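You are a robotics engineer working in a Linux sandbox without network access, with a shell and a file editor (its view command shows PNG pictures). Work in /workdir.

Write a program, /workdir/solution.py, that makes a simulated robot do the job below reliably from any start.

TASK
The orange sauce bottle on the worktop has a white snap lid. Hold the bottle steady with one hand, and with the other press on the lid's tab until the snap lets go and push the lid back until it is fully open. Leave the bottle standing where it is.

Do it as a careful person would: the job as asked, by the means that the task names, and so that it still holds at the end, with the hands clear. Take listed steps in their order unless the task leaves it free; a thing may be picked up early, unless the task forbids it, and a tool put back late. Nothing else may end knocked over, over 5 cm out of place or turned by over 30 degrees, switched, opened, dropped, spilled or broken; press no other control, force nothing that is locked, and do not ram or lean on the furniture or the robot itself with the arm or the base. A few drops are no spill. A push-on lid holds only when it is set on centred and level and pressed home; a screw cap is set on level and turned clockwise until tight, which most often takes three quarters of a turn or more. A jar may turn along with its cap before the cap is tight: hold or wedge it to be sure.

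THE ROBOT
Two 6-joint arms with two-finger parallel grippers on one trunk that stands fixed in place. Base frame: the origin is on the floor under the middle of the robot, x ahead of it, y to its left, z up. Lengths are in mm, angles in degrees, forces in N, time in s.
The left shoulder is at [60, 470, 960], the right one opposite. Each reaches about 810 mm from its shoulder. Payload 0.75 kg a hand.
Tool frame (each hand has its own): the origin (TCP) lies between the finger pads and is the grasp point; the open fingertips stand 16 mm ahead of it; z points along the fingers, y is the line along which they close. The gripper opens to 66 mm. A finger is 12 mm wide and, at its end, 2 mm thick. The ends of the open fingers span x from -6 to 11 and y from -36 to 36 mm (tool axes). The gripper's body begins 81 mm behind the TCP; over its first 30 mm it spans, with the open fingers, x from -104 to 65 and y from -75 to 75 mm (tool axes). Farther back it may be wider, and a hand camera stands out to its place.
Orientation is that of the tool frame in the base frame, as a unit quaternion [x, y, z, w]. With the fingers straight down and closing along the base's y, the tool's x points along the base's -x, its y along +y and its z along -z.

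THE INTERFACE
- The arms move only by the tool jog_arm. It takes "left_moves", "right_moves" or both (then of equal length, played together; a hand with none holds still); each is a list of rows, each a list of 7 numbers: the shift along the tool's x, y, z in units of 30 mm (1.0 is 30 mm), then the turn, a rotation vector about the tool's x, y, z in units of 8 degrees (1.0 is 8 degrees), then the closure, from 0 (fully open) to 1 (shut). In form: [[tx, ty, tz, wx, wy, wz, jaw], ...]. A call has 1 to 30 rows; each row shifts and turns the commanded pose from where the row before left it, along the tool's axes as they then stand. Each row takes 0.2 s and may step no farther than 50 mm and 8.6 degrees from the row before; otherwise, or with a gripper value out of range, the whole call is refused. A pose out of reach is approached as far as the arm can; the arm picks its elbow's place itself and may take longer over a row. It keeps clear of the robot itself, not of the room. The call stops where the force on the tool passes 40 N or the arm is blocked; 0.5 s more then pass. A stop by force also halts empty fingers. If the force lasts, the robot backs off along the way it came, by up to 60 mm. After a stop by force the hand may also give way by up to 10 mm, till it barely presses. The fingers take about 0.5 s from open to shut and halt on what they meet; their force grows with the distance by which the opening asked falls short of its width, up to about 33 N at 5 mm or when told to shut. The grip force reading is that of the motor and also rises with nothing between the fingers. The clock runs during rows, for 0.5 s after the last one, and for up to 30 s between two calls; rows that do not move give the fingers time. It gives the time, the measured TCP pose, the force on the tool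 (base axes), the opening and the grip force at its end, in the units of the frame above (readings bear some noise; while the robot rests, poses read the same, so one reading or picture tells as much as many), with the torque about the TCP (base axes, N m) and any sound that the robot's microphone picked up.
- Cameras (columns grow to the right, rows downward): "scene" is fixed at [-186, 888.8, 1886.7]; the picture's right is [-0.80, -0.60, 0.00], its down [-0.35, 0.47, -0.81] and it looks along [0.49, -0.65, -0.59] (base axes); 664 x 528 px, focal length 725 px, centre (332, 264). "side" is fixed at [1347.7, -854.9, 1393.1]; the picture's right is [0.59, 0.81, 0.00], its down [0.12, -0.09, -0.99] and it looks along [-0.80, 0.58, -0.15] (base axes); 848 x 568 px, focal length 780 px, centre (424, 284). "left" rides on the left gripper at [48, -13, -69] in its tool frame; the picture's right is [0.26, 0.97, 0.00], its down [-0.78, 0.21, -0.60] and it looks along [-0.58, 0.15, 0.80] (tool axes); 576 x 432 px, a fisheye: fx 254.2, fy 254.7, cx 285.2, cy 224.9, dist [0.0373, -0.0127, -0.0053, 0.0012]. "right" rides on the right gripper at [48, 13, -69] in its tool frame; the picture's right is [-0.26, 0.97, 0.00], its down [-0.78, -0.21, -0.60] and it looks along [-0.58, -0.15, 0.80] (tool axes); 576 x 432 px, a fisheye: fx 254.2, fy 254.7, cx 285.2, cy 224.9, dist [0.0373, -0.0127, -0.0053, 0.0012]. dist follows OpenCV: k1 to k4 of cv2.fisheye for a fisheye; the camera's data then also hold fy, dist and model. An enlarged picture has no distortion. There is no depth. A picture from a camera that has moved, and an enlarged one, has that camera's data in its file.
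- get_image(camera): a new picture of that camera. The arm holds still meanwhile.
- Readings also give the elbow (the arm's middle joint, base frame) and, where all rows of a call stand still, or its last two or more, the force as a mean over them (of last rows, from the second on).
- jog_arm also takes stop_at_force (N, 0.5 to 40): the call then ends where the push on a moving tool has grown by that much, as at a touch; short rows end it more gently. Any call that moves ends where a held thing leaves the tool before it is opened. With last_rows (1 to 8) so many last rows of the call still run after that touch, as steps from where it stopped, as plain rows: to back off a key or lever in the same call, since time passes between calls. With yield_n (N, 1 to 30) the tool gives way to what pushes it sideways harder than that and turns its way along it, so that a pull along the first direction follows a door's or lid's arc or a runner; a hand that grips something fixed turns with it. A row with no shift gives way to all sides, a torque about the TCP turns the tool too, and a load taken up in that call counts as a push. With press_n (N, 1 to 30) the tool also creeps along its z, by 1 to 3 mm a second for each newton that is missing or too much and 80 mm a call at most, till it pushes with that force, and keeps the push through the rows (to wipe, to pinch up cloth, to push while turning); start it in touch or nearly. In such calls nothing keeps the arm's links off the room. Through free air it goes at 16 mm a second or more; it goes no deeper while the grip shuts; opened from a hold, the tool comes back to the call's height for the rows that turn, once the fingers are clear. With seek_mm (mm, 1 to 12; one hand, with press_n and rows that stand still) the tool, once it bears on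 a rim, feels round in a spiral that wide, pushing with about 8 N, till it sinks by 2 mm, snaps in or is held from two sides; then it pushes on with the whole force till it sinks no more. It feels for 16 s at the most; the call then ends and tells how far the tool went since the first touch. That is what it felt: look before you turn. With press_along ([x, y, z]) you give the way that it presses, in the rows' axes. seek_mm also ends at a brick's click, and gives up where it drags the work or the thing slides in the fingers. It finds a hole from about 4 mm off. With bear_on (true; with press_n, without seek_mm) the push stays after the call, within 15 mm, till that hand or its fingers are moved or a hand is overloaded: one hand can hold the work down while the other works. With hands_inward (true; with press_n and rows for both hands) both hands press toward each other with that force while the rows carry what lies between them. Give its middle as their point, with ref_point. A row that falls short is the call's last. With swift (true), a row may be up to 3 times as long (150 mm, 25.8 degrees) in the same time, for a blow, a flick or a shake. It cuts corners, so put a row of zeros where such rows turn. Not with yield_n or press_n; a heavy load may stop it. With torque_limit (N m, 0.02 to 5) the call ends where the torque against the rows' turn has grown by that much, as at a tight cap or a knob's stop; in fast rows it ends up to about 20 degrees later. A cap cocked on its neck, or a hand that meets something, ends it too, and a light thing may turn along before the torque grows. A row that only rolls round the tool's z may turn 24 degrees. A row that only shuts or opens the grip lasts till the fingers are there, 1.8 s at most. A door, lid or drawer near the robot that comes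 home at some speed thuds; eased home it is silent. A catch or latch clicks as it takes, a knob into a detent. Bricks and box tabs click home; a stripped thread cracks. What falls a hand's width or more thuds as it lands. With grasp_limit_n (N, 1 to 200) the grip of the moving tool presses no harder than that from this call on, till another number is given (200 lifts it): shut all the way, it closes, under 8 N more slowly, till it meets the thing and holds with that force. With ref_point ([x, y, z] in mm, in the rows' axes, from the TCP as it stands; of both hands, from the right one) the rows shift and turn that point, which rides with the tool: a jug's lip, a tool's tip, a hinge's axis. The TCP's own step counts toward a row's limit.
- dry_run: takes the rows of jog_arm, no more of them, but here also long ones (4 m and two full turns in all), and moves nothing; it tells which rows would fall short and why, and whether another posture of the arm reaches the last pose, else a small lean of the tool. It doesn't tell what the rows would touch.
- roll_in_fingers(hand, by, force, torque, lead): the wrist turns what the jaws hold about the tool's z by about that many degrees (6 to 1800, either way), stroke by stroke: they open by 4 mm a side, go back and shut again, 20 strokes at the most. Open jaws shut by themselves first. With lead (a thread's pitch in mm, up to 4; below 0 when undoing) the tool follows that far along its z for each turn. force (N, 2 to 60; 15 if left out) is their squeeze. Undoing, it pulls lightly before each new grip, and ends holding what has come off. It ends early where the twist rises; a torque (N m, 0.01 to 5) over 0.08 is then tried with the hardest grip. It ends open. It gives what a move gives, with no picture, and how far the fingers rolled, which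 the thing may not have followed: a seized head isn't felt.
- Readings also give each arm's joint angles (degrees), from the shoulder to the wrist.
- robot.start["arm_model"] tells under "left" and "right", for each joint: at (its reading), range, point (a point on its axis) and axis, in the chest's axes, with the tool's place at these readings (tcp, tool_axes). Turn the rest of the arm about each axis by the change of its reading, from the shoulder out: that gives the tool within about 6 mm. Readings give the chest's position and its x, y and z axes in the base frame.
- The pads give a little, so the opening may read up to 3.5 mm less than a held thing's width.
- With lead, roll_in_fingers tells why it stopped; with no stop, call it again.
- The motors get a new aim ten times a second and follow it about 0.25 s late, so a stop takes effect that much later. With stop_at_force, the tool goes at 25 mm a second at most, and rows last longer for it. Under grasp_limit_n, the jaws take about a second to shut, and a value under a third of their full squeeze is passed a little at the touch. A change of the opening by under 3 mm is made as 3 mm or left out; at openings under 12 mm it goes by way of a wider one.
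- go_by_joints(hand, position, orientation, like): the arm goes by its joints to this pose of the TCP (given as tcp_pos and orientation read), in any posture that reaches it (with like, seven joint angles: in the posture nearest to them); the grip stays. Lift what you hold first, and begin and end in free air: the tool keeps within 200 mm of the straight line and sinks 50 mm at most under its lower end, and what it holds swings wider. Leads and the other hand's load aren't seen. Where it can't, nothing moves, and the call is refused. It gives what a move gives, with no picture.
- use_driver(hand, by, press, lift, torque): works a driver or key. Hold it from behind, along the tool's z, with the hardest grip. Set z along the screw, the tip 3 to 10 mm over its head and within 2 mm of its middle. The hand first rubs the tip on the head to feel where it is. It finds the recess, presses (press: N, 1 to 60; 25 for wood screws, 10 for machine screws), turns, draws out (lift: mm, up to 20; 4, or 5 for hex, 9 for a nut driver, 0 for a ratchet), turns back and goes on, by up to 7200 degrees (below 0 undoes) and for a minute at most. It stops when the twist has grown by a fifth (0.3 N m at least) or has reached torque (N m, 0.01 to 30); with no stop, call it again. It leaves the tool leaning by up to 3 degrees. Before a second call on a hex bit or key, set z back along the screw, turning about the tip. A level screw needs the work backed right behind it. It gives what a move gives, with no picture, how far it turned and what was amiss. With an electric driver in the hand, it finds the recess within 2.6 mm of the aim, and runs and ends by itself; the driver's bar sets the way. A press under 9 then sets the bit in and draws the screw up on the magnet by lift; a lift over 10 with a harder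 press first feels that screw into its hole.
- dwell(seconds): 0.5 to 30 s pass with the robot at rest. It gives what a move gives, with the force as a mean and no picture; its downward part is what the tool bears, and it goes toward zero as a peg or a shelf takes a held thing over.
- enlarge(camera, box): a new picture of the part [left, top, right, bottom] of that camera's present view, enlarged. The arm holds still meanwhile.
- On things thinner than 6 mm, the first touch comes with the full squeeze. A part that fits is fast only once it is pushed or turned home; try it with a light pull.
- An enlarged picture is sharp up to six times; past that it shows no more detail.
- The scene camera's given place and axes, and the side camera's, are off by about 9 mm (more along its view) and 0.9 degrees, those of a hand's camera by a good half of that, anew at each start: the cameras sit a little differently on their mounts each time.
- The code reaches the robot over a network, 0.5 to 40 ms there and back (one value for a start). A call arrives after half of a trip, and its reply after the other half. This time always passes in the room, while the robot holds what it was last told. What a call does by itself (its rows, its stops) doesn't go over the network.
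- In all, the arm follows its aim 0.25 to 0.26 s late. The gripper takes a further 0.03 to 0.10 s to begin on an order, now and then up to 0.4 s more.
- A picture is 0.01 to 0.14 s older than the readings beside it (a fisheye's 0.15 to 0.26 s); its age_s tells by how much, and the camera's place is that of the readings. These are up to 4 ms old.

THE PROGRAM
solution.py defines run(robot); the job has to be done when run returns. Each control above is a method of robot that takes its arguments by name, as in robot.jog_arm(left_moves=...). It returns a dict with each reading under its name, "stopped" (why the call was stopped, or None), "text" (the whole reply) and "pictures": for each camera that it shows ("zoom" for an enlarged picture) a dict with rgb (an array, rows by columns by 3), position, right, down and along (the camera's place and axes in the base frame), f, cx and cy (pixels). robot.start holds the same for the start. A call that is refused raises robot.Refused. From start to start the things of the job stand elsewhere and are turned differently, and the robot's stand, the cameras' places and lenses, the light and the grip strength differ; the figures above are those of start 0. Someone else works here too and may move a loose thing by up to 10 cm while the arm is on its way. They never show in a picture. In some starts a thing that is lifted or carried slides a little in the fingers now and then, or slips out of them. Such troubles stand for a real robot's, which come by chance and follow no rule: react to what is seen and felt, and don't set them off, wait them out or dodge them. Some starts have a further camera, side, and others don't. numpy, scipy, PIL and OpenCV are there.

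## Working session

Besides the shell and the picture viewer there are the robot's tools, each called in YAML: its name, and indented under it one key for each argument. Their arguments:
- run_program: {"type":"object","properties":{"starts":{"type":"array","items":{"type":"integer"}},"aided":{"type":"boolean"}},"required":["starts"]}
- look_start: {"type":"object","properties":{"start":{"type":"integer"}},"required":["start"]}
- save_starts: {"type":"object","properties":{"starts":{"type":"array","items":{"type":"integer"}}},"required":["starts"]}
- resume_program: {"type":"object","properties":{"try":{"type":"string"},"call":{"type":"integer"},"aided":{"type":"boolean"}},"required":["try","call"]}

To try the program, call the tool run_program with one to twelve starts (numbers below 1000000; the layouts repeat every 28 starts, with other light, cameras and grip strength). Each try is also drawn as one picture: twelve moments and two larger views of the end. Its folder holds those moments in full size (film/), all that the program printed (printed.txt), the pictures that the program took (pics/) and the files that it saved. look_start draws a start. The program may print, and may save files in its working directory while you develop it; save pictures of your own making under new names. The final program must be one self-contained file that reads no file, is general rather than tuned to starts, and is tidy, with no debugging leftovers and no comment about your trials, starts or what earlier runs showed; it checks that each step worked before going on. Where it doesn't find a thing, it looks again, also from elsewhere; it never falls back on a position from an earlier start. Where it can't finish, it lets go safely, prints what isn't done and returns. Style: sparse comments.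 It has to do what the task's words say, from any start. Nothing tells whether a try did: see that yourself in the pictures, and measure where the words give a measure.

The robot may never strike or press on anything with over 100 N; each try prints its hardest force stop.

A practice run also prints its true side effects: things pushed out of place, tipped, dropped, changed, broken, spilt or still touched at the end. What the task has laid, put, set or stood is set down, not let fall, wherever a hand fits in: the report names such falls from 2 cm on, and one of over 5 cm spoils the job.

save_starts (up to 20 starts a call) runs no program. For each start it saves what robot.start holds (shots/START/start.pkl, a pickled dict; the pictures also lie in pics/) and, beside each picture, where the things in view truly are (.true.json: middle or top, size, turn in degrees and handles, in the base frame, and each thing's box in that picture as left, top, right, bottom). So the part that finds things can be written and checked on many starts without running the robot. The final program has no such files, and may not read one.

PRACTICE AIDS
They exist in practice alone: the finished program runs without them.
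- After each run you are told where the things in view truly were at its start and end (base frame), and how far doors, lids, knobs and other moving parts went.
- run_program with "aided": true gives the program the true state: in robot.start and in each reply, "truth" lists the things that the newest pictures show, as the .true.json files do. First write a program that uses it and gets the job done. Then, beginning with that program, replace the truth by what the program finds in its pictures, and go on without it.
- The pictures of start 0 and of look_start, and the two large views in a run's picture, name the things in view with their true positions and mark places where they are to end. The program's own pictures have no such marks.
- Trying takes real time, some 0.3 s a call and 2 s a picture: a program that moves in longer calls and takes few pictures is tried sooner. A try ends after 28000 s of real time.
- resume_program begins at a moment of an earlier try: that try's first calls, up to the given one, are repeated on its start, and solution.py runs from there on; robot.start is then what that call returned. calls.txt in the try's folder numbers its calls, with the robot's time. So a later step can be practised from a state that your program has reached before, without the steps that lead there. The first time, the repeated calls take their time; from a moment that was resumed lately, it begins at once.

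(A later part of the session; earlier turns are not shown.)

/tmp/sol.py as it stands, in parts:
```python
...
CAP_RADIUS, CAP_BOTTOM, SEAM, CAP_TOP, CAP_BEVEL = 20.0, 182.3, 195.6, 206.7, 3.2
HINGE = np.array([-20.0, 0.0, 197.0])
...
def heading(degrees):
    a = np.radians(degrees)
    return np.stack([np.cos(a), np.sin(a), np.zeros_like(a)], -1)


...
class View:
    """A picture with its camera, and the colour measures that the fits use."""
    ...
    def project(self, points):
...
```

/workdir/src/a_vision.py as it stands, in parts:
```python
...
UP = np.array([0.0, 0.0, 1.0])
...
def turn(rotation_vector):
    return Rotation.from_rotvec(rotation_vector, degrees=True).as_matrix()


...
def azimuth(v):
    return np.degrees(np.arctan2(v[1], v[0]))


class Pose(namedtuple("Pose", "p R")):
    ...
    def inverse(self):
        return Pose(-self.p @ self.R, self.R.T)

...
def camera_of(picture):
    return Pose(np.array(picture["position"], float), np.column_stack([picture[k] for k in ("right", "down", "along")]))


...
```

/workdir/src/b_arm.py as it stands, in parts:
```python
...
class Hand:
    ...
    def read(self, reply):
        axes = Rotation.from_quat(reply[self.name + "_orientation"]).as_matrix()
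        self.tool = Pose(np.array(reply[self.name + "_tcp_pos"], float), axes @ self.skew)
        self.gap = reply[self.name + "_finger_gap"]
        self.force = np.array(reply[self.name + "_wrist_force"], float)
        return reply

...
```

```bash
cd /workdir && cat src/b_arm.py
```

```text
# ---------------------------------------------------------------- arms

def tool_axes(direction, pitch):
    """Fingers pointing along the heading and down by pitch, closing level, camera on top."""
    forward = heading(direction) * np.cos(np.radians(pitch)) - UP * np.sin(np.radians(pitch))
    upward = unit(UP - forward * forward[2])
    return np.column_stack([upward, np.cross(forward, upward), forward])


class Arm:
    """Kinematics from the robot's arm model. Joints: waist, shoulder, (unused), elbow, roll, bend, roll."""

    def __init__(self, start, name):
        model = start["arm_model"][name]
        points = np.array(model["point"]) + start["chest position"]
        self.shoulder = points[1]
        self.upper, self.fore = np.linalg.norm(points[3] - points[1]), np.linalg.norm(points[5] - points[3])
        self.hand = np.linalg.norm(np.array(model["tcp"]) - model["point"][5])
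        self.sense = np.sign(model["axis"][0][2])
        upper_arm = (points[3] - points[1]) @ turn(self.sense * model["at"][0] * UP)
        self.crook = np.degrees(np.arctan2(upper_arm[0], upper_arm[2])) - model["at"][1]
        self.limits = np.array(model["range"], float)

    def joints(self, tool):
        """Joint angles with a positive bend of the wrist; the elbow's is negative out of reach."""
        wrist = tool.backed(self.hand).p - self.shoulder
        distance = np.linalg.norm(wrist)
        elbow = np.arccos(np.clip((distance ** 2 - self.upper ** 2 - self.fore ** 2) / (2 * self.upper * self.fore), -1, 1))
        shoulder = np.arctan2(np.hypot(*wrist[:2]), wrist[2])
        shoulder -= np.arctan2(self.fore * np.sin(elbow), self.upper + self.fore * np.cos(elbow))
        shoulder, elbow, waist = np.degrees(shoulder), np.degrees(elbow), azimuth(wrist)
        w = (turn(waist * UP) @ turn([0, shoulder + elbow, 0])).T @ tool.R
        first, last = azimuth(w[:2, 2]), azimuth([-w[2, 0], w[2, 1]])
        bend = np.degrees(np.arccos(np.clip(w[2, 2], -1, 1)))
        elbow = elbow + self.crook if distance < self.upper + self.fore else self.upper + self.fore - distance
        return np.array([self.sense * waist, shoulder - self.crook, 0, elbow, self.sense * first, bend, self.sense * last])

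    def strain(self, path):
        """How near a path of tool poses comes to the joints' limits, full stretch and a straight wrist."""
        q = np.unwrap([self.joints(tool) for tool in path], period=360, axis=0)
        low = self.limits[:, 0] + [10, 15, 0, 50, 30, 0, 30]
        high = self.limits[:, 1] - [10, 10, 0, 20, 30, 25, 30]
        over = np.maximum(np.maximum(low - q, q - high), 0).max(0) / [5, 8, 1, 13, 8, 8, 8]
        return (over ** 2).sum() + (max(22 - q[:, 5].min(), 0) / 6) ** 2


class Hand:
    """One hand and its camera. bottle is the bottle's pose as this hand's own readings place it."""

    def __init__(self, robot, name):
        self.robot, self.name = robot, name
        self.arm = Arm(robot.start, name)
        self.skew = np.eye(3)  # the tool's true axes in those that are read
        self.jaw = 0.0
        self.bottle = None
        self.read(robot.start)
        self.wide = robot.start["pictures"][name]
        self.camera = self.tool.inverse() @ camera_of(self.wide)
        self.mount, self.mount_quality = fit_mount(View(self.wide), self.tool, self.gap)

    def read(self, reply):
        axes = Rotation.from_quat(reply[self.name + "_orientation"]).as_matrix()
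        self.tool = Pose(np.array(reply[self.name + "_tcp_pos"], float), axes @ self.skew)
        self.gap = reply[self.name + "_finger_gap"]
        self.force = np.array(reply[self.name + "_wrist_force"], float)
        return reply

    @property
    def pose(self):
        """The tool in the bottle's frame."""
        return self.bottle.inverse() @ self.tool

    @property
    def tip(self):
        return self.pose([TIP_TOP, 0, TIP_Z])

    def way(self, base_heading):
        """A heading in the bottle's frame."""
        return wrap(base_heading - azimuth(self.bottle.R[:, 0]))

    def travel(self, tool):
        """Go a long way, well above the bottle and short of full stretch."""
        def drawn_in(pose, mm):
            return pose.shifted(mm * unit((self.arm.shoulder - pose.backed(self.arm.hand).p) * [1, 1, 0]) + 70 * UP)

        near = np.linalg.norm(tool.p - self.tool.p) < 120 and np.linalg.norm(turn_between(tool.R, self.tool.R)) < 6
        if near:
            return self.jog(tool)
        if self.tool.R[2, 2] > -0.7:
            self.jog(drawn_in(self.tool, 25), step=25.0)
        for mm in (25, 70, 0, 140):
            goal = drawn_in(tool, mm)
            orientation = Rotation.from_matrix(goal.R @ self.skew.T).as_quat()
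            try:
                self.read(self.robot.go_by_joints(hand=self.name, position=goal.p.tolist(), orientation=orientation.tolist(),
                                                  like=self.arm.joints(goal).tolist()))
            except self.robot.Refused:
                continue
            return self.jog(tool, step=25.0)
        raise Trouble(f"the {self.name} arm finds no way to the bottle")

    def jog(self, goal=None, step=15.0, rest=1, **options):
        """Shift the command by what leads from the measured pose to the goal."""
        rows = []
        if goal:
            shift, spin = goal.p - self.tool.p, turn_between(self.tool.R, goal.R)
            count = int(max(np.linalg.norm(shift) / step, np.linalg.norm(spin) / 5)) + 1
            for k in range(count):
                axes = turn(spin * k / count) @ self.tool.R @ self.skew.T
                rows.append([*(shift @ axes / count / 30).tolist(), *(spin @ axes / count / 8).tolist(), self.jaw])
        rows += [[0.0] * 6 + [self.jaw]] * rest
        for k in range(0, len(rows), 30):
            reply = self.read(self.robot.jog_arm(**{self.name + "_moves": rows[k:k + 30]}, **options))
            if reply["stopped"]:
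                raise Trouble(f"the {self.name} hand was stopped: {reply['stopped']}")

    def grip(self, jaw):
        if jaw != self.jaw:
            self.jaw = jaw
            self.jog(rest=4)

    def nudge(self, shift):
        self.jog(self.bottle @ self.pose.shifted(shift))

    def is_at(self, goal, tolerance):
        return (np.abs(self.pose.p - goal.p) < tolerance).all()

    def reach(self, goal, tolerance, tries=4):
        """Go to a pose in the bottle's frame, making up for what the soft joints lag."""
        for _ in range(tries):
            self.jog(self.bottle @ goal)
            if self.is_at(goal, tolerance):
                break

    def servo(self, goal, tolerance, look):
        """Go to a pose in the bottle's frame and confirm it by look(), which renews the bottle's pose."""
        for _ in range(4):
            self.reach(goal, tolerance)
            look()
            if self.is_at(goal, 1.3 * np.asarray(tolerance)):
                return
        if not self.is_at(goal, 2.5 * np.asarray(tolerance)):
            raise Trouble(f"the {self.name} hand does not get to its place")

    def view(self, picture):
        reading = camera_of(picture) @ self.camera.inverse()
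        self.tool = Pose(reading.p, reading.R @ self.skew)
        return View(picture, self.tool @ self.camera.shifted(self.mount))

    def look(self):
        """A whole picture, which also serves to check the camera's mount against the open fingers."""
        self.wide = self.robot.get_image(camera=self.name)["pictures"][self.name]
        view = View(self.wide)
        mount, quality = fit_mount(view, camera_of(self.wide) @ self.camera.inverse(), self.gap)
        if quality > self.mount_quality:
            self.mount, self.mount_quality = mount, quality
        return self.view(self.wide)

    def look_closely(self, points):
        """An enlarged picture round the points, and where the fingers cover it."""
        box = View(self.wide, self.tool @ self.camera.shifted(self.mount)).box_round(points, 18.0)
        view = self.view(self.robot.enlarge(camera=self.name, box=box)["pictures"]["zoom"])
        return view, finger_mask(view, self.tool, self.gap)

    def place_bottle(self, seen):
        """The bottle stands upright: what it seems to lean is the error of the hand's reading."""
        in_tool = self.tool.inverse() @ seen
        axes = turn(np.degrees(np.cross(seen.R[:, 2], UP))) @ self.tool.R
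        self.skew = self.skew @ self.tool.R.T @ axes
        self.tool = Pose(self.tool.p, axes)
        self.bottle = self.tool @ in_tool

    def find(self, near, span=140):
        """Search round near for the bottle."""
        for foot in likely_places(self.look(), near, (span, span), [-20, 0, 20]):
            view, covered = self.look_closely(foot + BOTTLE_BOX)
            fit, lead = search_bottle(view, foot, covered)
            if fit.body > 0.45 and fit.cap > 0.3 and lead > 0.1 and fit.pose.R[2, 2] > 0.95:
                self.place_bottle(fit.pose)
                return True
        return False

    def track(self, box, lid_shut):
        """Renew the bottle's pose from a picture of this part of it; False if it is not seen there."""
        view, covered = self.look_closely(self.bottle(box))
        fit = fit_bottle(view, self.bottle, (10, 6, 4, 2, 1.2), (8.0, 1.5, 2.0), lid_shut, covered)
        seen = fit.body + fit.cap > 0.7
        if seen:
            self.place_bottle(fit.pose)
        return seen

    def watch(self):
        if not any(self.track(BOTTLE_BOX, False) for _ in range(2)):
            raise Trouble(f"the {self.name} hand lost sight of the bottle")
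```

```bash
cd /workdir && cat src/c_job.py && cat dev/trace.py dev/build.sh
```

```text
# ---------------------------------------------------------------- tool poses in the bottle's frame

def hand_pose(point, way, pitch, on_tool):
    axes = tool_axes(way, pitch)
    return Pose(np.asarray(point, float) - axes @ on_tool, axes)


def lookout_pose(way):
    return hand_pose((CAP_TOP + 70) * UP, way, 0, [0, 0, 100])


def hold_pose(way):
    return hand_pose(HOLD_HEIGHT * UP, way, 0, [TIP_MIDDLE, 0, 4])


def inspect_pose(way):
    return hand_pose([26, 0, SEAM + 22], way, FOLD_PITCH, [TIP_MIDDLE, 0, TIP_Z + 34])


def tab_pose(way, distance=CAP_RADIUS + 1):
    """The upper corner of the shut fingertips beside the cap, under the tab."""
    return hand_pose([distance, 2 * heading(way)[1], SEAM - 6], way, 0, [TIP_TOP, 0, TIP_Z])


def fold_pose(way, angle):
    """The fingertips against the lid's underside when it stands at angle."""
    radius = np.interp(angle, [30, 70, 110, 150], [38, 29, 29, 33])
    point = HINGE + turn([0, -angle, 0]) @ [radius, 4 * heading(way)[1], -5]
    return hand_pose(point, way, FOLD_PITCH, [TIP_MIDDLE, 0, TIP_Z])


def upright(pose):
    return Pose(pose(SEAM * UP) - SEAM * UP, turn(azimuth(pose.R[:, 0]) * UP))


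# ---------------------------------------------------------------- sharing out the work

Plan = namedtuple("Plan", "opener opener_heading holder holder_heading")


def holding(way):
    behind_hinge = max(35 - abs(way), 0)
    return [lookout_pose(way), hold_pose(way).backed(65), hold_pose(way)], (behind_hinge / 22) ** 2


def opening(way):
    askew = 180 - abs(way)
    path = [lookout_pose(way), tab_pose(way, 42), tab_pose(way), *(fold_pose(way, a) for a in (55, 110, FULLY_OPEN))]
    return path, (askew / 45) ** 2 + (max(askew - 70, 0) / 8) ** 2


def rate_headings(hand, role):
    """The cost of each heading (base frame) from which the hand could play the role."""
    straight = azimuth(hand.bottle.p - hand.arm.shoulder)
    costs = {}
    for h in range(-180, 180, 4):
        if abs(h - straight) < 85:
            path, cost = role(hand.way(h))
            costs[h] = cost + hand.arm.strain([hand.bottle @ pose for pose in path]) + ((h - straight) / 55) ** 2
    return costs


def rate_plans(hands):
    costs = {}
    for opener, holder in (hands, hands[::-1]):
        opens, holds = rate_headings(opener, opening), rate_headings(holder, holding)
        for a, b in product(opens, holds):
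            crowding = max(115 - abs(wrap(a - b)), 0)
            costs[Plan(opener, a, holder, b)] = opens[a] + holds[b] + (crowding / 15) ** 2
    return costs


# ---------------------------------------------------------------- the job

class Job:
    def __init__(self, robot):
        self.robot = robot
        self.hands = Hand(robot, "left"), Hand(robot, "right")
        self.opener = self.holder = None
        self.ways = {}  # the hands that are down at the bottle, with their headings in its frame
        self.lid = 0.0

    def locate(self):
        """A rough pose of the bottle from the fixed cameras, else from the hands' cameras."""
        middle = np.array([500.0, 0.0, USUAL_WORKTOP_HEIGHT])
        for camera in ("scene", "side", "scene"):
            if camera in self.robot.start["pictures"]:
                view = View(self.robot.get_image(camera=camera)["pictures"][camera])
                for foot in likely_places(view, middle, (400, 550), [0]):
                    fit, lead = search_bottle(view, foot)
                    if fit.body > 0.45 and lead > 0.15:
                        return fit.pose
        for hand in self.hands:
            side = np.sign(hand.arm.shoulder[1])
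            hand.travel(Pose(middle + [-150, 230 * side, 360], tool_axes(-65 * side, 15)))
            if hand.find(middle, 400):
                return hand.bottle
        raise Trouble("the bottle was not found")

    def expect(self, bottle):
        for hand in self.hands:
            hand.bottle = upright(bottle)

    def take_position(self):
        """Bring both hands to where they look down on the bottle, by a plan that suits what they see."""
        if self.hands[0].bottle is None:
            self.expect(self.locate())
        plan = None
        for _ in range(6):
            costs = rate_plans(self.hands)
            best = min(costs, key=costs.get)
            if costs.get(plan, np.inf) < costs[best] + 1.5:
                self.opener, self.holder = plan.opener, plan.holder
                return plan
            plan = best
            for hand, h in ((plan.opener, plan.opener_heading), (plan.holder, plan.holder_heading)):
                expected = hand.bottle
                hand.travel(expected @ lookout_pose(hand.way(h)))
                found = hand.find(expected.p)
                if not found or np.linalg.norm(hand.bottle.p - expected.p) > 60:
                    self.expect(hand.bottle if found else self.locate())
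                    plan = None
                    break
        raise Trouble("the hands do not see the bottle where it was expected")

    def take_hold(self, base_heading):
        """Grip the bottle's shoulder and press it down on the worktop."""
        hand = self.holder
        self.ways[hand] = hand.way(base_heading)
        hold = hold_pose(self.ways[hand])
        hand.servo(hold.backed(85).shifted(55 * UP), 15.0, hand.watch)
        hand.servo(hold.backed(65).shifted(4 * UP), 8.0, hand.watch)
        hand.servo(hold.backed(35).shifted(4 * UP), [3.0, 3.0, 5.0], hand.watch)
        hand.reach(hold.backed(17).shifted(2 * UP), 3.0, tries=1)
        hand.servo(hold, [2.5, 2.5, 3.0], hand.watch)
        hand.grip(1.0)
        if not 30 < hand.gap < 61:
            raise Trouble("the fingers did not close on the bottle's shoulder")
        down = -UP @ hand.tool.R @ hand.skew.T
        hand.jog(rest=8, press_n=HOLD_DOWN_FORCE, press_along=down.tolist(), bear_on=True)
        hand.watch()
        if not hand.is_at(hold, [9.0, 9.0, 16.0]):
            raise Trouble("the bottle does not sit between the fingers")

    def open_lid(self, base_heading):
        hand = self.opener
        if not hand.track(BOTTLE_BOX, False) and not hand.find(hand.bottle.p):
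            raise Trouble(f"the {hand.name} hand lost sight of the bottle")
        self.ways[hand] = hand.way(base_heading)
        for _ in range(7):
            self.inspect()
            if self.lid > FULLY_OPEN - LID_TOLERANCE:
                return
            hand.grip(1.0)
            if self.lid < 35:
                self.lift_tab()
            else:
                self.fold_lid()
            hand.nudge([15, 0, 6])
        raise Trouble("the lid does not open fully")

    def inspect(self):
        hand = self.opener
        hand.reach(inspect_pose(self.ways[hand]), 6.0)
        hand.grip(0.0)
        hand.watch()
        self.measure_lid()

    def measure_lid(self):
        hand = self.opener
        view, covered = hand.look_closely(hand.bottle(LID_BOX))
        self.lid = LID_ANGLES[lid_match(view, hand.bottle, covered).argmax()]

    def lift_tab(self):
        """Slide the fingertips up the cap's side until the tab gives, and raise the lid part way."""
        hand = self.opener
        way = self.ways[hand]

        def look():
            hand.track(CAP_BOX, self.lid < 6)

        hand.servo(tab_pose(way, 42), 5.0, look)
        hand.servo(tab_pose(way, 28), [2.5, 3.0, 3.0], look)
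        hand.servo(tab_pose(way), [1.2, 3.0, 3.5], look)
        for _ in range(14):
            x, y, z = hand.tip
            if z > CAP_TOP - 3 or hand.force[2] < -MOST_LIFT_FORCE:
                break
            hand.nudge([np.clip(CAP_RADIUS + 0.7 - x, -2, 0), np.clip(y, -3, 3) - y, 6])
            if hand.tip[2] < SEAM + 1:
                look()
        if hand.tip[2] > CAP_TOP - 3:
            for angle in (32, 45, 58):
                hand.reach(fold_pose(way, angle), 6.0, tries=2)

    def fold_lid(self):
        """Follow the lid's arc over the hinge and press it lightly against its stop."""
        hand = self.opener
        way = self.ways[hand]
        first = np.clip(self.lid - 15, 35, 120)
        hand.reach(fold_pose(way, first).shifted([18, 0, 0]), 4.0)
        for angle in np.linspace(first, FULLY_OPEN, int((FULLY_OPEN - first) / 16) + 2):
            hand.reach(fold_pose(way, angle), 5.0, tries=2)
        for _ in range(4):
            hand.nudge([-1, 0, -5])
            if hand.force[2] > STOP_FORCE:
                break

    def withdraw(self, hand):
        """Take the hand back to its lookout; the holder first slides off the bottle on the level."""
        if hand not in self.ways:
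            return
        way = self.ways.pop(hand)
        if hand is self.holder:
            if hand.jaw:
                hand.nudge(3 * UP)
            hand.grip(0.0)
            hold = hold_pose(way).shifted(5 * UP)
            for distance in (12, 30, 60):
                if hold.inverse()(hand.pose.p)[2] > -distance:
                    hand.reach(hold.backed(distance), 5.0, tries=2)
        hand.reach(lookout_pose(way), 15.0)
        hand.grip(0.0)


def run(robot):
    job = Job(robot)
    plan = job.take_position()
    job.take_hold(plan.holder_heading)
    job.open_lid(plan.opener_heading)
    job.withdraw(job.holder)
    job.inspect()
    job.withdraw(job.opener)


import pickle
np.set_printoptions(precision=1, suppress=True, linewidth=200)
LOG, LINES, STATE = [], [], dict(truth='', lid=None, t=0, n=0)
def _tr(reply):
    t = reply.get('truth') or []
    b = [x for x in t if x['name'] == 'burger sauce bottle']; l = [x for x in t if 'lid' in x['name']]
    if l: STATE['lid'] = l[0]['now']
    if b: STATE['b'] = f"B{[int(v) for v in b[0]['centre']]} y{b[0]['yaw']:.0f} t{b[0]['tilt']}"
    STATE['truth'] = f"{STATE.get('b','')} L{STATE['lid']}"
def _line(*a):
    LINES.append(f"[{STATE['n']:3d} {STATE['t']:5.1f}] " + ' '.join(str(x) for x in a)); open('trace.txt', 'w').write('\n'.join(LINES) + '\n')
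class Proxy:
    def __init__(s, robot): s.r = robot; s.start = robot.start; s.Refused = robot.Refused; _tr(robot.start)
    def __getattr__(s, name):
        def call(**k):
            try: reply = getattr(s.r, name)(**k)
            except s.Refused as e: _line('REFUSED', name, e); print('REFUSED', name, e); raise
            STATE['n'] += 1; STATE['t'] = reply.get('time_s', STATE['t']); _tr(reply)
            extra = [x for x in reply['text'].split('\n') if x and not x.startswith(('left_', 'right_', 'time_s', 'chest', 'left joints', 'right joints'))]
            if extra and name not in ('get_image', 'enlarge'): _line('   TEXT', name, extra)
            return reply
        return call
def _wrap(cls, name, after):
    f = getattr(cls, name)
    def g(self, *a, **k):
        try: r = f(self, *a, **k)
        except Trouble as e: _line('TROUBLE in', name, e); raise
        after(self, r, *a, **k); return r
    setattr(cls, name, g)
def _jog(h, r, *path, **k):
    if h.bottle is None: return
    e = (h.pose.p - (h.bottle.inverse() @ path[0]).p) if path else ''
    _line('  jog', h.name[0], 'tip', h.pose([TIP_TOP, 0, TIP_Z]), 'err', e, 'F', h.force, 'gap', h.gap, STATE['truth'])
_wrap(Hand, 'jog', _jog)
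_fit = fit_bottle
def fit_bottle(view, guess, reaches, spread=(30.0, 4.0, 15.0), lid_shut=True, covered=None):
    f = _fit(view, guess, reaches, spread, lid_shut, covered)
    if spread[0] < 20:
        _line(' track', f'q {f.body:.2f} {f.cap:.2f}', 'moved', guess.inverse()(f.pose(190 * UP)) - 190 * UP, 'turn', turn_between(guess.R, f.pose.R))
        LOG.append(dict(tag='track', n=STATE['n'], pic=view.data, cam=(view.position, view.axes), guess=tuple(guess), pose=tuple(f.pose), covered=covered > .5, lid=STATE['lid'], lid_shut=lid_shut))
    return f
_lm = lid_match
def lid_match(view, bottle, covered):
    m = _lm(view, bottle, covered)
    LOG.append(dict(tag='lid', n=STATE['n'], pic=view.data, cam=(view.position, view.axes), pose=tuple(bottle), covered=covered > .5, lid=STATE['lid']))
    return m
_search = search_bottle
def search_bottle(view, foot, covered=None):
    f, lead = _search(view, foot, covered)
    _line('search', f'q {f.body:.2f} {f.cap:.2f} lead {lead:.2f}', f.pose(190 * UP), f'yaw {azimuth(f.pose.R[:,0]):.0f}', STATE['truth'])
    return f, lead
def _phase(name):
    def after(j, r, *a, **k):
        more = ''
        if name == 'take_position':
            p = r; more = f'{p.opener.name} psi {wrap(p.opener.way(p.opener_heading)-180):.0f} hold {p.holder.way(p.holder_heading):.0f} mounts ' + ' '.join(f'{h.mount}{h.mount_quality:.2f}' for h in j.hands)
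        if name == 'measure_lid':
            more = f'seen {j.lid}'
            if STATE['lid'] is not None:
                h = j.holder; v = h.view(j.robot.get_image(camera=h.name)['pictures'][h.name])
                LOG.append(dict(tag='lidH', n=STATE['n'], pic=v.data, cam=(v.position, v.axes), pose=tuple(h.bottle), covered=finger_mask(v, h.tool, h.gap) > .5, lid=STATE['lid']))
        if name == 'take_hold': more = f'gap {j.holder.gap} {j.holder.pose.p}'
        _line('==', name, more, STATE['truth'])
        if name == 'take_position': print(more.split(' mounts')[0], end='; ')
        if name == 'measure_lid': print(f"{j.lid:.0f}/{STATE['lid']}", end=' ')
    _wrap(Job, name, after)
for _n in [n for n in vars(Job) if not n.startswith('_') and n != 'expect']: _phase(_n)
_run = run
def run(robot):
    try: _run(Proxy(robot))
    finally: pickle.dump(LOG, open('log.pkl', 'wb'))
cd /workdir; cat src/a_vision.py src/b_arm.py src/c_job.py > /tmp/sol.py
if [ "$1" = final ]; then cp /tmp/sol.py solution.py; else cat /tmp/sol.py dev/trace.py > solution.py; fi
python3 -m py_compile solution.py; rm -rf __pycache__
```

```bash
cd /workdir && python3 - <<'EOF'
import re
p='src/a_vision.py'; s=open(p).read()
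s=s.replace('''    return Pose(np.array(picture["position"], float), np.column_stack([picture[k] for k in ("right", "down", "along")]))
''','''    axes = np.column_stack([picture[k] for k in ("right", "down", "along")])
    return Pose(np.array(picture["position"], float), Rotation.from_matrix(axes).as_matrix())
''')
open(p,'w').write(s)
p='src/b_arm.py'; s=open(p).read()
s=s.replace('''        in_tool = self.tool.inverse() @ seen
        axes = turn(np.degrees(np.cross(seen.R[:, 2], UP))) @ self.tool.R
        self.skew = self.skew @ self.tool.R.T @ axes
        self.tool = Pose(self.tool.p, axes)
        self.bottle = self.tool @ in_tool
''','''        lean = turn(np.degrees(np.cross(seen.R[:, 2], UP)))
        self.skew = Rotation.from_matrix(self.skew @ self.tool.R.T @ lean @ self.tool.R).as_matrix()
        self.tool = Pose(self.tool.p, Rotation.from_matrix(lean @ self.tool.R).as_matrix())
        self.bottle = Pose(self.tool.p + lean @ (seen.p - self.tool.p), turn(azimuth(lean @ seen.R[:, 0]) * UP))
''')
open(p,'w').write(s)
EOF
sh dev/build.sh; python3 -c "import scipy; print(scipy.__version__)"
```

```text
1.16.1
```

run_program:
  starts: [2,11,13,23,17,26]
  aided: true

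```text
start 2: the program ran to its end; ended at 92 s after 95 calls; force stops 0; side effects: none; picture: runs/014_start2/film.png
truly, at the start (base frame, mm): burger sauce bottle middle [494.0, -146.0, 1012.0], turned 100.0 degrees; burger sauce bottle flip lid middle [494.0, -146.0, 1114.0], turned to -0.0 degrees (shut 0.0, open 150.0)
truly, at the end (base frame, mm): burger sauce bottle middle [494.0, -146.0, 1012.0], turned 102.0 degrees; burger sauce bottle flip lid middle [455.0, -154.0, 1118.0], turned to 150.0 degrees (shut 0.0, open 150.0); casserole drawer middle [555.0, -225.0, 745.0], slid to 0.0 (shut 0.0, open 456.0)
truly, parts that move: burger sauce bottle flip lid turns from 0 (shut) to 150 (open) degrees: -0 at the start, -0 to 150 on the way, 150 at the end; casserole drawer slides from 0 (shut) to 456 (open) mm: 0 at the start, 0 to 0 on the way, 0 at the end
REFUSED go_by_joints it found no way there; nothing moved
REFUSED go_by_joints it found no way there; nothing moved
REFUSED go_by_joints it found no way there; nothing moved
REFUSED go_by_joints it found no way there; nothing moved
right psi -80 hold -50; 0/-0.0 70/70.4 144/150.0 136/150.0

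start 11: the program ran to its end; ended at 97 s after 114 calls; force stops 0; side effects: none; picture: runs/014_start11/film.png
truly, at the start (base frame, mm): burger sauce bottle middle [519.0, -113.0, 1012.0], turned 171.0 degrees; burger sauce bottle flip lid middle [519.0, -113.0, 1114.0], turned to -0.0 degrees (shut 0.0, open 150.0)
truly, at the end (base frame, mm): burger sauce bottle middle [519.0, -115.0, 1012.0], turned 167.0 degrees; burger sauce bottle flip lid middle [511.0, -153.0, 1118.0], turned to 150.0 degrees (shut 0.0, open 150.0)
truly, parts that move: burger sauce bottle flip lid turns from 0 (shut) to 150 (open) degrees: -0 at the start, -0 to 150 on the way, 150 at the end; casserole drawer slides from 0 (shut) to 456 (open) mm: 0 at the start, 0 to 0 on the way, 0 at the end
left psi 35 hold -28; 2/-0.0 62/60.7 146/150.0 146/150.0

start 13: the program ran to its end; ended at 79 s after 83 calls; force stops 0; side effects: none; picture: runs/014_start13/film.png
truly, at the start (base frame, mm): burger sauce bottle middle [316.0, -184.0, 1012.0], turned -84.0 degrees; burger sauce bottle flip lid middle [316.0, -184.0, 1114.0], turned to -0.0 degrees (shut 0.0, open 150.0)
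truly, at the end (base frame, mm): burger sauce bottle middle [316.0, -184.0, 1012.0], turned -84.0 degrees; burger sauce bottle flip lid middle [355.0, -180.0, 1118.0], turned to 149.2 degrees (shut 0.0, open 150.0)
truly, parts that move: burger sauce bottle flip lid turns from 0 (shut) to 150 (open) degrees: -0 at the start, -0 to 149.2 on the way, 149.2 at the end; casserole drawer slides from 0 (shut) to 456 (open) mm: 0 at the start, 0 to 0 on the way, 0 at the end
right psi 19 hold 88; 4/-0.0 56/54.4 146/149.2 146/149.2

start 23: the program ran to its end; ended at 83 s after 95 calls; force stops 0; side effects: none; picture: runs/014_start23/film.png
truly, at the start (base frame, mm): burger sauce bottle middle [510.0, 14.0, 1012.0], turned -150.0 degrees; burger sauce bottle flip lid middle [510.0, 14.0, 1114.0], turned to -0.0 degrees (shut 0.0, open 150.0)
truly, at the end (base frame, mm): burger sauce bottle middle [511.0, 15.0, 1012.0], turned -149.0 degrees; burger sauce bottle flip lid middle [531.0, -19.0, 1118.0], turned to 149.8 degrees (shut 0.0, open 150.0)
truly, parts that move: burger sauce bottle flip lid turns from 0 (shut) to 150 (open) degrees: -0 at the start, -0 to 149.8 on the way, 149.8 at the end; casserole drawer slides from 0 (shut) to 456 (open) mm: 0 at the start, 0 to 0 on the way, 0 at the end
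left psi -5 hold -60; 8/-0.0 56/55.3 146/149.8 146/149.8

start 17: the program ran to its end; ended at 101 s after 123 calls; force stops 0; side effects: none; picture: runs/014_start17/film.png
truly, at the start (base frame, mm): burger sauce bottle middle [599.0, 55.0, 1012.0], turned -78.0 degrees; burger sauce bottle flip lid middle [599.0, 55.0, 1114.0], turned to -0.0 degrees (shut 0.0, open 150.0)
truly, at the end (base frame, mm): burger sauce bottle middle [599.0, 52.0, 1012.0], turned -81.0 degrees; burger sauce bottle flip lid middle [638.0, 58.0, 1118.0], turned to 150.0 degrees (shut 0.0, open 150.0)
truly, parts that move: burger sauce bottle flip lid turns from 0 (shut) to 150 (open) degrees: -0 at the start, -0 to 150 on the way, 150 at the end; pot drawer slides from 0 (shut) to 456 (open) mm: 0 at the start, 0 to 0 on the way, 0 at the end
REFUSED go_by_joints it found no way there; nothing moved
left psi -64 hold -134; 0/-0.0 66/66.3 146/150.0 146/150.0

start 26: the program ran to its end; ended at 80 s after 89 calls; force stops 0; side effects: none; picture: runs/014_start26/film.png
truly, at the start (base frame, mm): burger sauce bottle middle [344.0, -51.0, 1012.0], turned 90.0 degrees; burger sauce bottle flip lid middle [344.0, -51.0, 1114.0], turned to -0.0 degrees (shut 0.0, open 150.0)
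truly, at the end (base frame, mm): burger sauce bottle middle [345.0, -50.0, 1012.0], turned 84.0 degrees; burger sauce bottle flip lid middle [305.0, -45.0, 1118.0], turned to 150.0 degrees (shut 0.0, open 150.0)
truly, parts that move: burger sauce bottle flip lid turns from 0 (shut) to 150 (open) degrees: -0 at the start, -0 to 150 on the way, 150 at the end; casserole drawer slides from 0 (shut) to 456 (open) mm: 0 at the start, 0 to 0 on the way, 0 at the end
REFUSED go_by_joints it found no way there; nothing moved
left psi 63 hold 41; 0/-0.0 64/63.8 146/150.0 148/150.0
```

View /workdir/runs/014_start2/film.png

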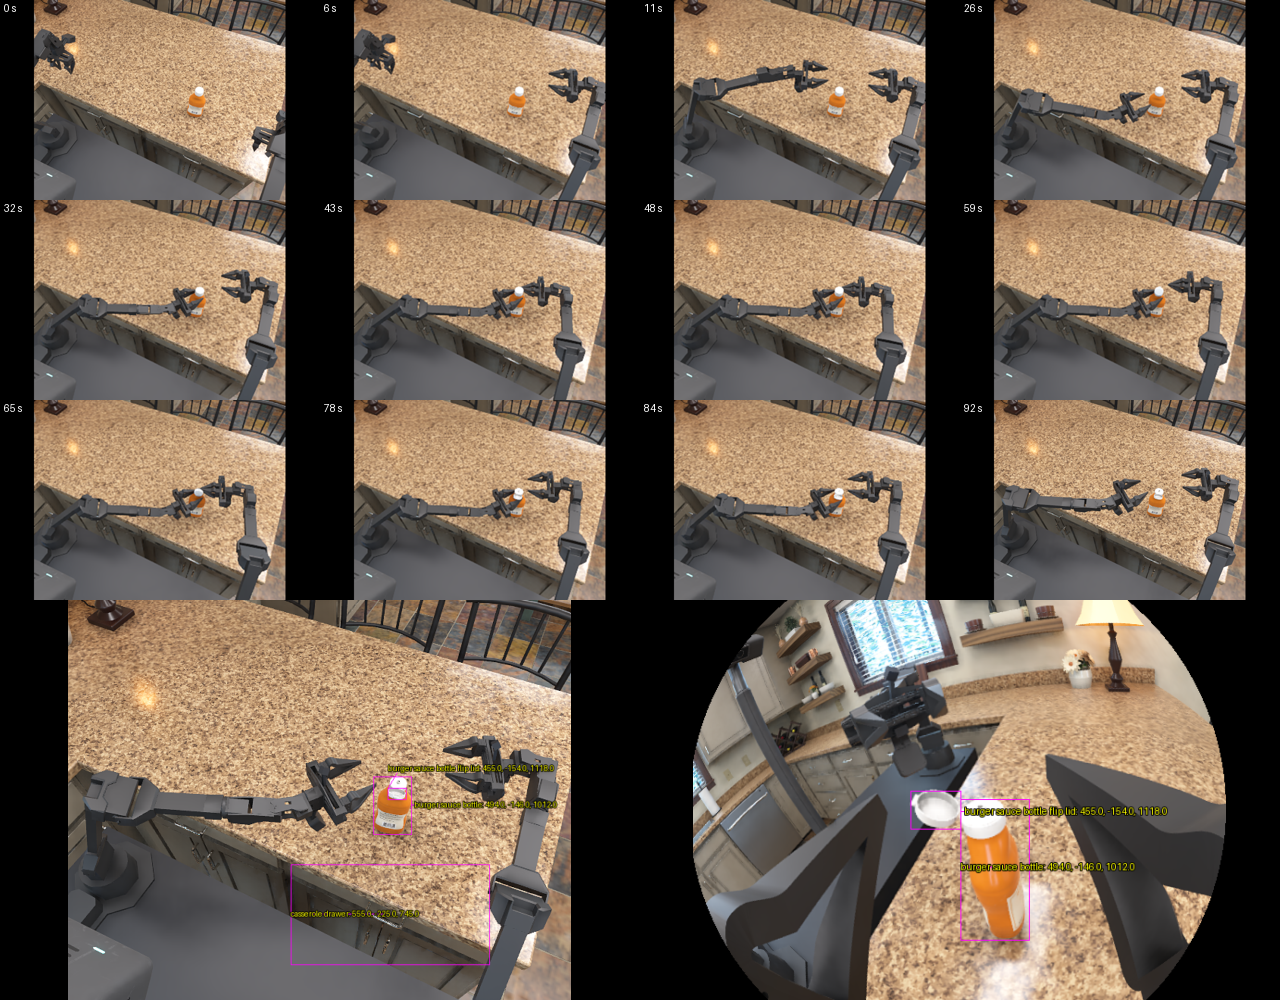

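```bash
cd /workdir && cat runs/014_start2/trace.txt | cut -c1-200
```

```text
[  1   0.0] search q 0.82 1.00 lead 0.57 [ 518.8 -162.8 1105.5] yaw 8 B[494, -146, 1012] y100 t0 L-0.0
[  1   0.0] == locate  B[494, -146, 1012] y100 t0 L-0.0
[  1   0.0] REFUSED go_by_joints it found no way there; nothing moved
[  1   0.0] REFUSED go_by_joints it found no way there; nothing moved
[  1   0.0] REFUSED go_by_joints it found no way there; nothing moved
[  3   6.3]   jog r tip [ 11.1 -82.4 284.5] err [ 2.4  0.5 -0.4] F [-26.5  -2.5  -7.1] gap 66.0 B[494, -146, 1012] y100 t0 L-0.0
[  5   6.3] search q 0.66 0.69 lead 0.39 [ 496.5 -141.6 1097.6] yaw 8 B[494, -146, 1012] y100 t0 L-0.0
[  5   6.3] REFUSED go_by_joints it found no way there; nothing moved
[  7  11.5]   jog l tip [-19.8  79.8 284.8] err [ 0.1 -1.1 -0.1] F [-13.1  15.9  -0.7] gap 66.0 B[494, -146, 1012] y100 t0 L-0.0
[  9  11.5] search q 0.58 0.76 lead 0.27 [ 491.2 -149.  1100. ] yaw 5 B[494, -146, 1012] y100 t0 L-0.0
[ 10  13.9]   jog r tip [ 24.6 -82.5 273.3] err [  9.6  -0.4 -11.7] F [24.8  1.6  4.3] gap 66.0 B[494, -146, 1012] y100 t0 L-0.0
[ 12  13.9] search q 0.70 0.88 lead 0.44 [ 493.8 -140.1 1099.8] yaw 8 B[494, -146, 1012] y100 t0 L-0.0
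[ 13  16.4]   jog l tip [ -4.9  74.1 331.1] err [  7.8  -7.8 -28.4] F [-1.2  0.2 -8.4] gap 66.0 B[494, -146, 1012] y100 t0 L-0.0
[ 15  21.1]   jog l tip [-61.6  69.6 312.4] err [-2.8 10.1 26.9] F [ 0.2 -1.5  4.6] gap 66.0 B[494, -146, 1012] y100 t0 L-0.0
[ 17  21.1] search q 0.87 0.93 lead 0.66 [ 494.  -150.1 1104.9] yaw 10 B[494, -146, 1012] y100 t0 L-0.0
[ 17  21.1] == take_position right psi -80 hold -50 mounts [ 2.3  7.2 -7.8]0.99 [ 0.3 -3.5  8. ]1.00 B[494, -146, 1012] y100 t0 L-0.0
[ 18  24.6]   jog l tip [-50.   54.9 222.2] err [-3.9 -0.8 -0.8] F [ 1.7 -3.2  6.2] gap 66.0 B[494, -146, 1012] y100 t0 L-0.0
[ 19  24.6]  track q 0.89 0.84 moved [-0.6  0.8  0.5] turn [-0.2 -0.2 -0. ]
[ 20  26.3]   jog l tip [-32.8  43.  165.2] err [ 0.5  2.7 -6.7] F [-6.6 10.6  3. ] gap 66.0 B[494, -146, 1012] y100 t0 L-0.0
[ 21  26.3]  track q 0.87 1.00 moved [-0.1 -0.5 -0.3] turn [-0.  -0.  -0.4]
[ 22  27.8]   jog l tip [-14.1  19.6 171.1] err [ 0.1  2.3 -1. ] F [-11.8  16.7   0.5] gap 66.0 B[494, -146, 1012] y100 t0 L-0.0
[ 23  27.8]  track q 0.90 0.84 moved [ 0.5 -0.4  0.3] turn [-0.  -0.1  0.1]
[ 24  29.0]   jog l tip [ -2.2   5.4 167.7] err [ 0.4  2.  -2.4] F [-14.2  20.6   1. ] gap 66.0 B[494, -146, 1012] y100 t0 L-0.0
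[ 25  30.2]   jog l tip [  7.8 -10.6 168.3] err [-0.2 -0.7  0.3] F [-15.8  20.6   2. ] gap 66.0 B[494, -146, 1012] y100 t0 L-0.0
[ 26  30.2]  track q 0.84 0.80 moved [ 0.6  0.3 -1.1] turn [-0.1  0.1  0.5]
[ 27  31.9]   jog l tip [  8.4 -11.  170. ] err  F [-10.7  17.2   3.6] gap 46.8 B[493, -147, 1012] y100 t0 L-0.0
[ 28  34.0]   jog l tip [  8.   -8.7 171.7] err  F [  9.  -12.7  15.7] gap 46.6 B[493, -147, 1012] y100 t1 L-0.0
[ 29  34.0]  track q 0.73 0.82 moved [-1.2  0.4  0.5] turn [-0.4 -0.2  0.7]
[ 29  34.0] == take_hold gap 46.6 [ -1.2   2.1 162.6] B[493, -147, 1012] y100 t1 L-0.0
[ 30  34.0]  track q 0.70 0.93 moved [-0.3 -1.   1.9] turn [-0.4 -0.1  2. ]
[ 31  36.0]   jog r tip [ 26.3 -34.7 238.2] err [-4.2 -1.6 12.7] F [-20.3  -4.8  -3.6] gap 66.0 B[493, -147, 1012] y100 t1 L-0.0
[ 32  37.1]   jog r tip [ 30.5 -33.  225.7] err [-0.   0.1  0.2] F [-9.9 -3.   0.9] gap 66.0 B[493, -147, 1012] y100 t1 L-0.0
[ 33  37.1]  track q 0.78 0.95 moved [-0.8 -0.1 -1.4] turn [0.1 0.2 1.2]
[ 35  37.1] == measure_lid seen 0.0 B[493, -147, 1012] y100 t1 L-0.0
[ 35  37.1] == inspect  B[493, -147, 1012] y100 t1 L-0.0
[ 36  39.2]   jog r tip [ 31.6 -33.  226.6] err  F [-25.   -5.1  -4.3] gap 0.0 B[493, -146, 1012] y100 t1 L-0.0
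[ 37  40.7]   jog r tip [ 41.4   2.  190.4] err [-0.5  0.1  0.8] F [-8.4 -4.4  2.4] gap 0.0 B[493, -146, 1012] y100 t1 L-0.0
[ 38  40.7]  track q 0.00 0.93 moved [-2.1  1.8 -2.6] turn [-0.6 -0.2 -0.2]
[ 39  41.9]   jog r tip [ 35.    0.7 168.9] err [  6.7  -1.2 -20.9] F [28.6  5.7 -1.1] gap 0.0 B[493, -146, 1012] y100 t1 L-0.0
[ 40  43.0]   jog r tip [ 28.1   2.6 189.3] err [ 0.1  0.6 -0.2] F [27.4  6.3 -0.6] gap 0.0 B[493, -146, 1012] y100 t1 L-0.0
[ 41  43.0]  track q 0.00 0.94 moved [-0.7 -0.5 -0.3] turn [-0.2 -0.4  0. ]
[ 42  44.1]   jog r tip [ 22.1   2.9 190.3] err [1.  0.9 0.7] F [28.3  6.7  0.1] gap 0.0 B[493, -146, 1012] y100 t1 L-0.0
[ 43  44.1]  track q 0.00 0.89 moved [-0.3 -0.3 -0.3] turn [-0.1 -0.1 -0. ]
[ 44  45.2]   jog r tip [ 22.    2.3 192.6] err [ 1.2 -0.8 -2.9] F [10.1  2.6 -5.6] gap 0.0 B[493, -146, 1012] y100 t1 L-0.0
[ 45  45.2]  track q 0.00 0.88 moved [-0.3  0.2  0.5] turn [ 0.  -0.2 -0. ]
[ 46  46.2]   jog r tip [ 22.2   1.3 194.9] err [ 1.4 -1.7 -2.7] F [ 2.6  1.3 -8.3] gap 0.0 B[493, -146, 1012] y100 t1 L-0.0
[ 47  46.2]  track q 0.00 0.89 moved [-0.4 -0.   0. ] turn [-0.  -0.1 -0. ]
[ 48  47.3]   jog r tip [ 22.6   1.7 197.1] err [ 1.9 -0.8 -3. ] F [ -1.8   0.1 -12. ] gap 0.0 B[493, -146, 1012] y100 t1 L1.8
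[ 49  48.2]   jog r tip [ 22.5   1.7 197.5] err [ 1.8  0.  -5.6] F [ 15.5   5.  -12.1] gap 0.0 B[493, -146, 1012] y100 t1 L2.1
[ 50  49.2]   jog r tip [ 19.9   0.7 212.7] err [-0.8 -0.9  9.1] F [15.4  3.8 -4.2] gap 0.0 B[493, -147, 1012] y100 t1 L24.2
[ 51  50.3]   jog r tip [ 12.5   2.7 223.1] err [-1.9 -1.6  5.3] F [ 0.6 -0.3 -7.5] gap 0.0 B[493, -146, 1012] y100 t1 L44.7
[ 52  51.2]   jog r tip [  8.5   4.5 226.9] err [0.6 0.1 4. ] F [26.2  5.8  2.9] gap 0.0 B[493, -146, 1012] y100 t1 L54.0
[ 53  52.2]   jog r tip [ -0.7   5.6 225.7] err [-1.7  1.2 -0.5] F [24.9  5.1  2. ] gap 0.0 B[493, -146, 1012] y100 t1 L70.3
[ 53  52.2] == lift_tab  B[493, -146, 1012] y100 t1 L70.3
[ 54  53.3]   jog r tip [  6.8   5.8 247.9] err [-7.3  0.2 16.3] F [-24.3  -4.9  -5.7] gap 0.0 B[493, -146, 1012] y100 t1 L70.4
[ 55  54.9]   jog r tip [ 30.8 -31.3 226.2] err [0.2 1.8 0.7] F [-26.1  -4.2  -5. ] gap 0.0 B[493, -146, 1012] y101 t1 L70.4
[ 56  57.5]   jog r tip [ 30.8 -31.3 226.4] err  F [-14.4  -3.6  -4.1] gap 65.6 B[493, -146, 1012] y101 t1 L70.4
[ 57  57.5]  track q 0.81 1.00 moved [2.2 0.3 2.4] turn [ 0.7  0.6 -0.1]
[ 59  57.5] == measure_lid seen 70.0 B[493, -146, 1012] y101 t1 L70.4
[ 59  57.5] == inspect  B[493, -146, 1012] y101 t1 L70.4
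[ 60  59.5]   jog r tip [ 28.4 -31.1 224.9] err  F [-13.1  -1.8  -4.7] gap 0.0 B[493, -146, 1012] y101 t1 L70.4
[ 61  60.8]   jog r tip [ 27.3   2.5 206.2] err [  6.4  -2.  -19.5] F [28.4  6.3  1.2] gap 0.0 B[493, -146, 1012] y101 t1 L70.4
[ 62  62.0]   jog r tip [ 20.2   4.  225.4] err [-0.4 -0.3 -0.3] F [29.2  7.3  3.1] gap 0.0 B[493, -146, 1012] y101 t1 L70.4
[ 63  63.1]   jog r tip [  3.2   4.2 227.7] err [ 0.5 -0.2  2. ] F [25.1  5.4  2.8] gap 0.0 B[493, -146, 1012] y101 t1 L70.4
[ 64  64.1]   jog r tip [ -5.6   5.1 227.4] err [ 0.3  0.7 -0.4] F [25.3  5.5  1.2] gap 0.0 B[493, -146, 1012] y101 t1 L74.9
[ 65  65.0]   jog r tip [-14.    4.7 231. ] err [-0.6  0.3  0.4] F [23.2  5.1  1.4] gap 0.0 B[493, -146, 1012] y101 t1 L90.9
[ 66  65.9]   jog r tip [-21.3   4.5 231.9] err [0.2 0.1 0.5] F [23.4  4.9  2. ] gap 0.0 B[493, -146, 1012] y101 t1 L109.2
[ 67  66.9]   jog r tip [-30.3   3.9 230.8] err [-0.5 -0.5  0.1] F [23.2  4.8  1.4] gap 0.0 B[493, -146, 1012] y101 t1 L129.5
[ 68  67.8]   jog r tip [-37.9   4.6 228.8] err [0.5 0.2 0.7] F [22.   3.6  0.8] gap 0.0 B[493, -146, 1012] y101 t1 L142.9
[ 69  68.8]   jog r tip [-44.6   3.2 225.5] err [ 1.3 -1.2  2.5] F [15.6  4.5 -0.4] gap 0.0 B[492, -147, 1012] y100 t1 L150.0
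[ 70  69.7]   jog r tip [-45.8   2.5 225.5] err [-0.2 -0.7  5. ] F [23.5  3.3  5.9] gap 0.0 B[491, -147, 1012] y100 t1 L150.0
[ 71  70.6]   jog r tip [-47.2   2.  225.3] err [-0.3 -0.5  4.7] F [22.2  4.4  6.9] gap 0.0 B[491, -147, 1012] y100 t1 L150.0
[ 72  71.6]   jog r tip [-48.5   1.3 225. ] err [-0.3 -0.7  4.6] F [22.6  4.   9.2] gap 0.0 B[490, -148, 1012] y100 t2 L150.0
[ 73  72.5]   jog r tip [-49.8   1.1 225. ] err [-0.3 -0.2  4.9] F [21.1  4.5 12.7] gap 0.0 B[490, -148, 1012] y100 t2 L150.0
[ 73  72.5] == fold_lid  B[490, -148, 1012] y100 t2 L150.0
[ 74  73.7]   jog r tip [-42.7   4.  226.1] err [-7.7  2.8 -4.4] F [-17.8  -5.   -1.1] gap 0.0 B[493, -146, 1012] y101 t1 L150.0
[ 75  75.6]   jog r tip [ 31.1 -30.3 220.7] err [ 0.6  2.8 -4.7] F [-26.7  -3.7  -5.4] gap 0.0 B[493, -146, 1012] y101 t1 L150.0
[ 76  78.2]   jog r tip [ 31.1 -30.  221.4] err  F [-12.   -1.9  -2.9] gap 66.0 B[493, -146, 1012] y101 t1 L150.0
[ 77  78.2]  track q 0.78 1.00 moved [ 0.3  0.2 -0.3] turn [0.1 0.1 0.2]
[ 79  78.2] == measure_lid seen 144.0 B[493, -146, 1012] y101 t1 L150.0
[ 79  78.2] == inspect  B[493, -146, 1012] y101 t1 L150.0
[ 79  78.2] == open_lid  B[493, -146, 1012] y101 t1 L150.0
[ 80  79.4]   jog l tip [  9.   -7.5 171.3] err [ 0.8  1.6 -3.8] F [-6.4 10.8 16.2] gap 46.4 B[493, -146, 1012] y101 t1 L150.0
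[ 81  80.9]   jog l tip [  9.5 -12.2 124.4] err  F [ 1.9 -4.3  6.3] gap 66.0 B[493, -146, 1012] y102 t0 L150.0
[ 82  82.5]   jog l tip [  5.3  -4.7 134.9] err [  4.8  -3.8 -37.4] F [ 16.9 -24.   -7.3] gap 66.0 B[494, -146, 1012] y102 t0 L150.0
[ 83  83.8]   jog l tip [ -0.7  -0.4 172.2] err [-1.3  0.2 -0.6] F [ 11.8 -19.1  -6.5] gap 66.0 B[494, -146, 1012] y102 t0 L150.0
[ 84  85.0]   jog l tip [-11.3  12.6 175.4] err [-0.2 -0.7  2.3] F [ 15.7 -24.7  -3.5] gap 66.0 B[494, -146, 1012] y102 t0 L150.0
[ 85  86.3]   jog l tip [-30.5  37.4 174.9] err [-0.3  0.9  1.9] F [ 12.1 -21.1  -2.5] gap 66.0 B[494, -146, 1012] y102 t0 L150.0
[ 86  88.6]   jog l tip [-53.7  66.4 280. ] err [-0.7  2.1 -4.8] F [ 0.7  0.5 -8.6] gap 66.0 B[494, -146, 1012] y102 t0 L150.0
[ 86  88.6] == withdraw  B[494, -146, 1012] y102 t0 L150.0
[ 87  89.6]   jog r tip [ 32.3 -33.9 226.2] err [ 1.8 -0.8  0.5] F [-27.1  -4.1  -6.4] gap 66.0 B[494, -146, 1012] y102 t0 L150.0
[ 88  89.6]  track q 0.89 0.79 moved [ 0.9 -1.4  1.4] turn [0.8 0.4 2. ]
[ 90  89.6] == measure_lid seen 136.0 B[494, -146, 1012] y102 t0 L150.0
[ 90  89.6] == inspect  B[494, -146, 1012] y102 t0 L150.0
[ 91  91.8]   jog r tip [ 14.8 -84.  282.3] err [ 3.2 -1.5 -2.6] F [-20.5  -1.   -6.6] gap 66.0 B[494, -146, 1012] y102 t0 L150.0
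[ 91  91.8] == withdraw  B[494, -146, 1012] y102 t0 L150.0
```

```bash
cd /workdir && cat > dev/t5.py <<'EOF'
import sys, glob, pickle
sys.path.insert(0,'/tmp')
from sol import *
from PIL import Image, ImageDraw
tiles=[]
for f in sorted(glob.glob('runs/014_*/log.pkl')):
    for e in pickle.load(open(f,'rb')):
        if e['tag']!='lid': continue
        v=View(e['pic'],Pose(*e['cam'])); b=Pose(*e['pose'])
        im=Image.fromarray(e['pic']['rgb']); d=ImageDraw.Draw(im)
        ring=heading(np.arange(0.0,361,10))
        for r,z in ((CAP_RADIUS,SEAM),(CAP_RADIUS,CAP_TOP-CAP_BEVEL),(CAP_RADIUS-CAP_BEVEL,CAP_TOP)):
            pts=HINGE+(r*ring+z*UP-HINGE)@turn([0,e['lid'],0])
            d.line([tuple(p) for p in v.project(b(pts))],fill=(255,0,0))
        for z in (CAP_BOTTOM,SEAM):
            d.line([tuple(p) for p in v.project(b(CAP_RADIUS*ring+z*UP))],fill=(0,0,255))
        d.text((5,5),f"{f[9:-8]} {e['lid']}",fill=(0,255,0))
        tiles.append(im.resize((400,400)))
print(len(tiles), im.size)
W=4
sel=[t for i,t in enumerate(tiles) if i%4 in (1,3)]
M=Image.new('RGB',(400*W,400*((len(sel)+W-1)//W)))
for i,t in enumerate(sel): M.paste(t,(400*(i%W),400*(i//W)))
M.save('/tmp/m.png')
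EOF
python3 dev/t5.py
```

```text
24 (576, 576)
```

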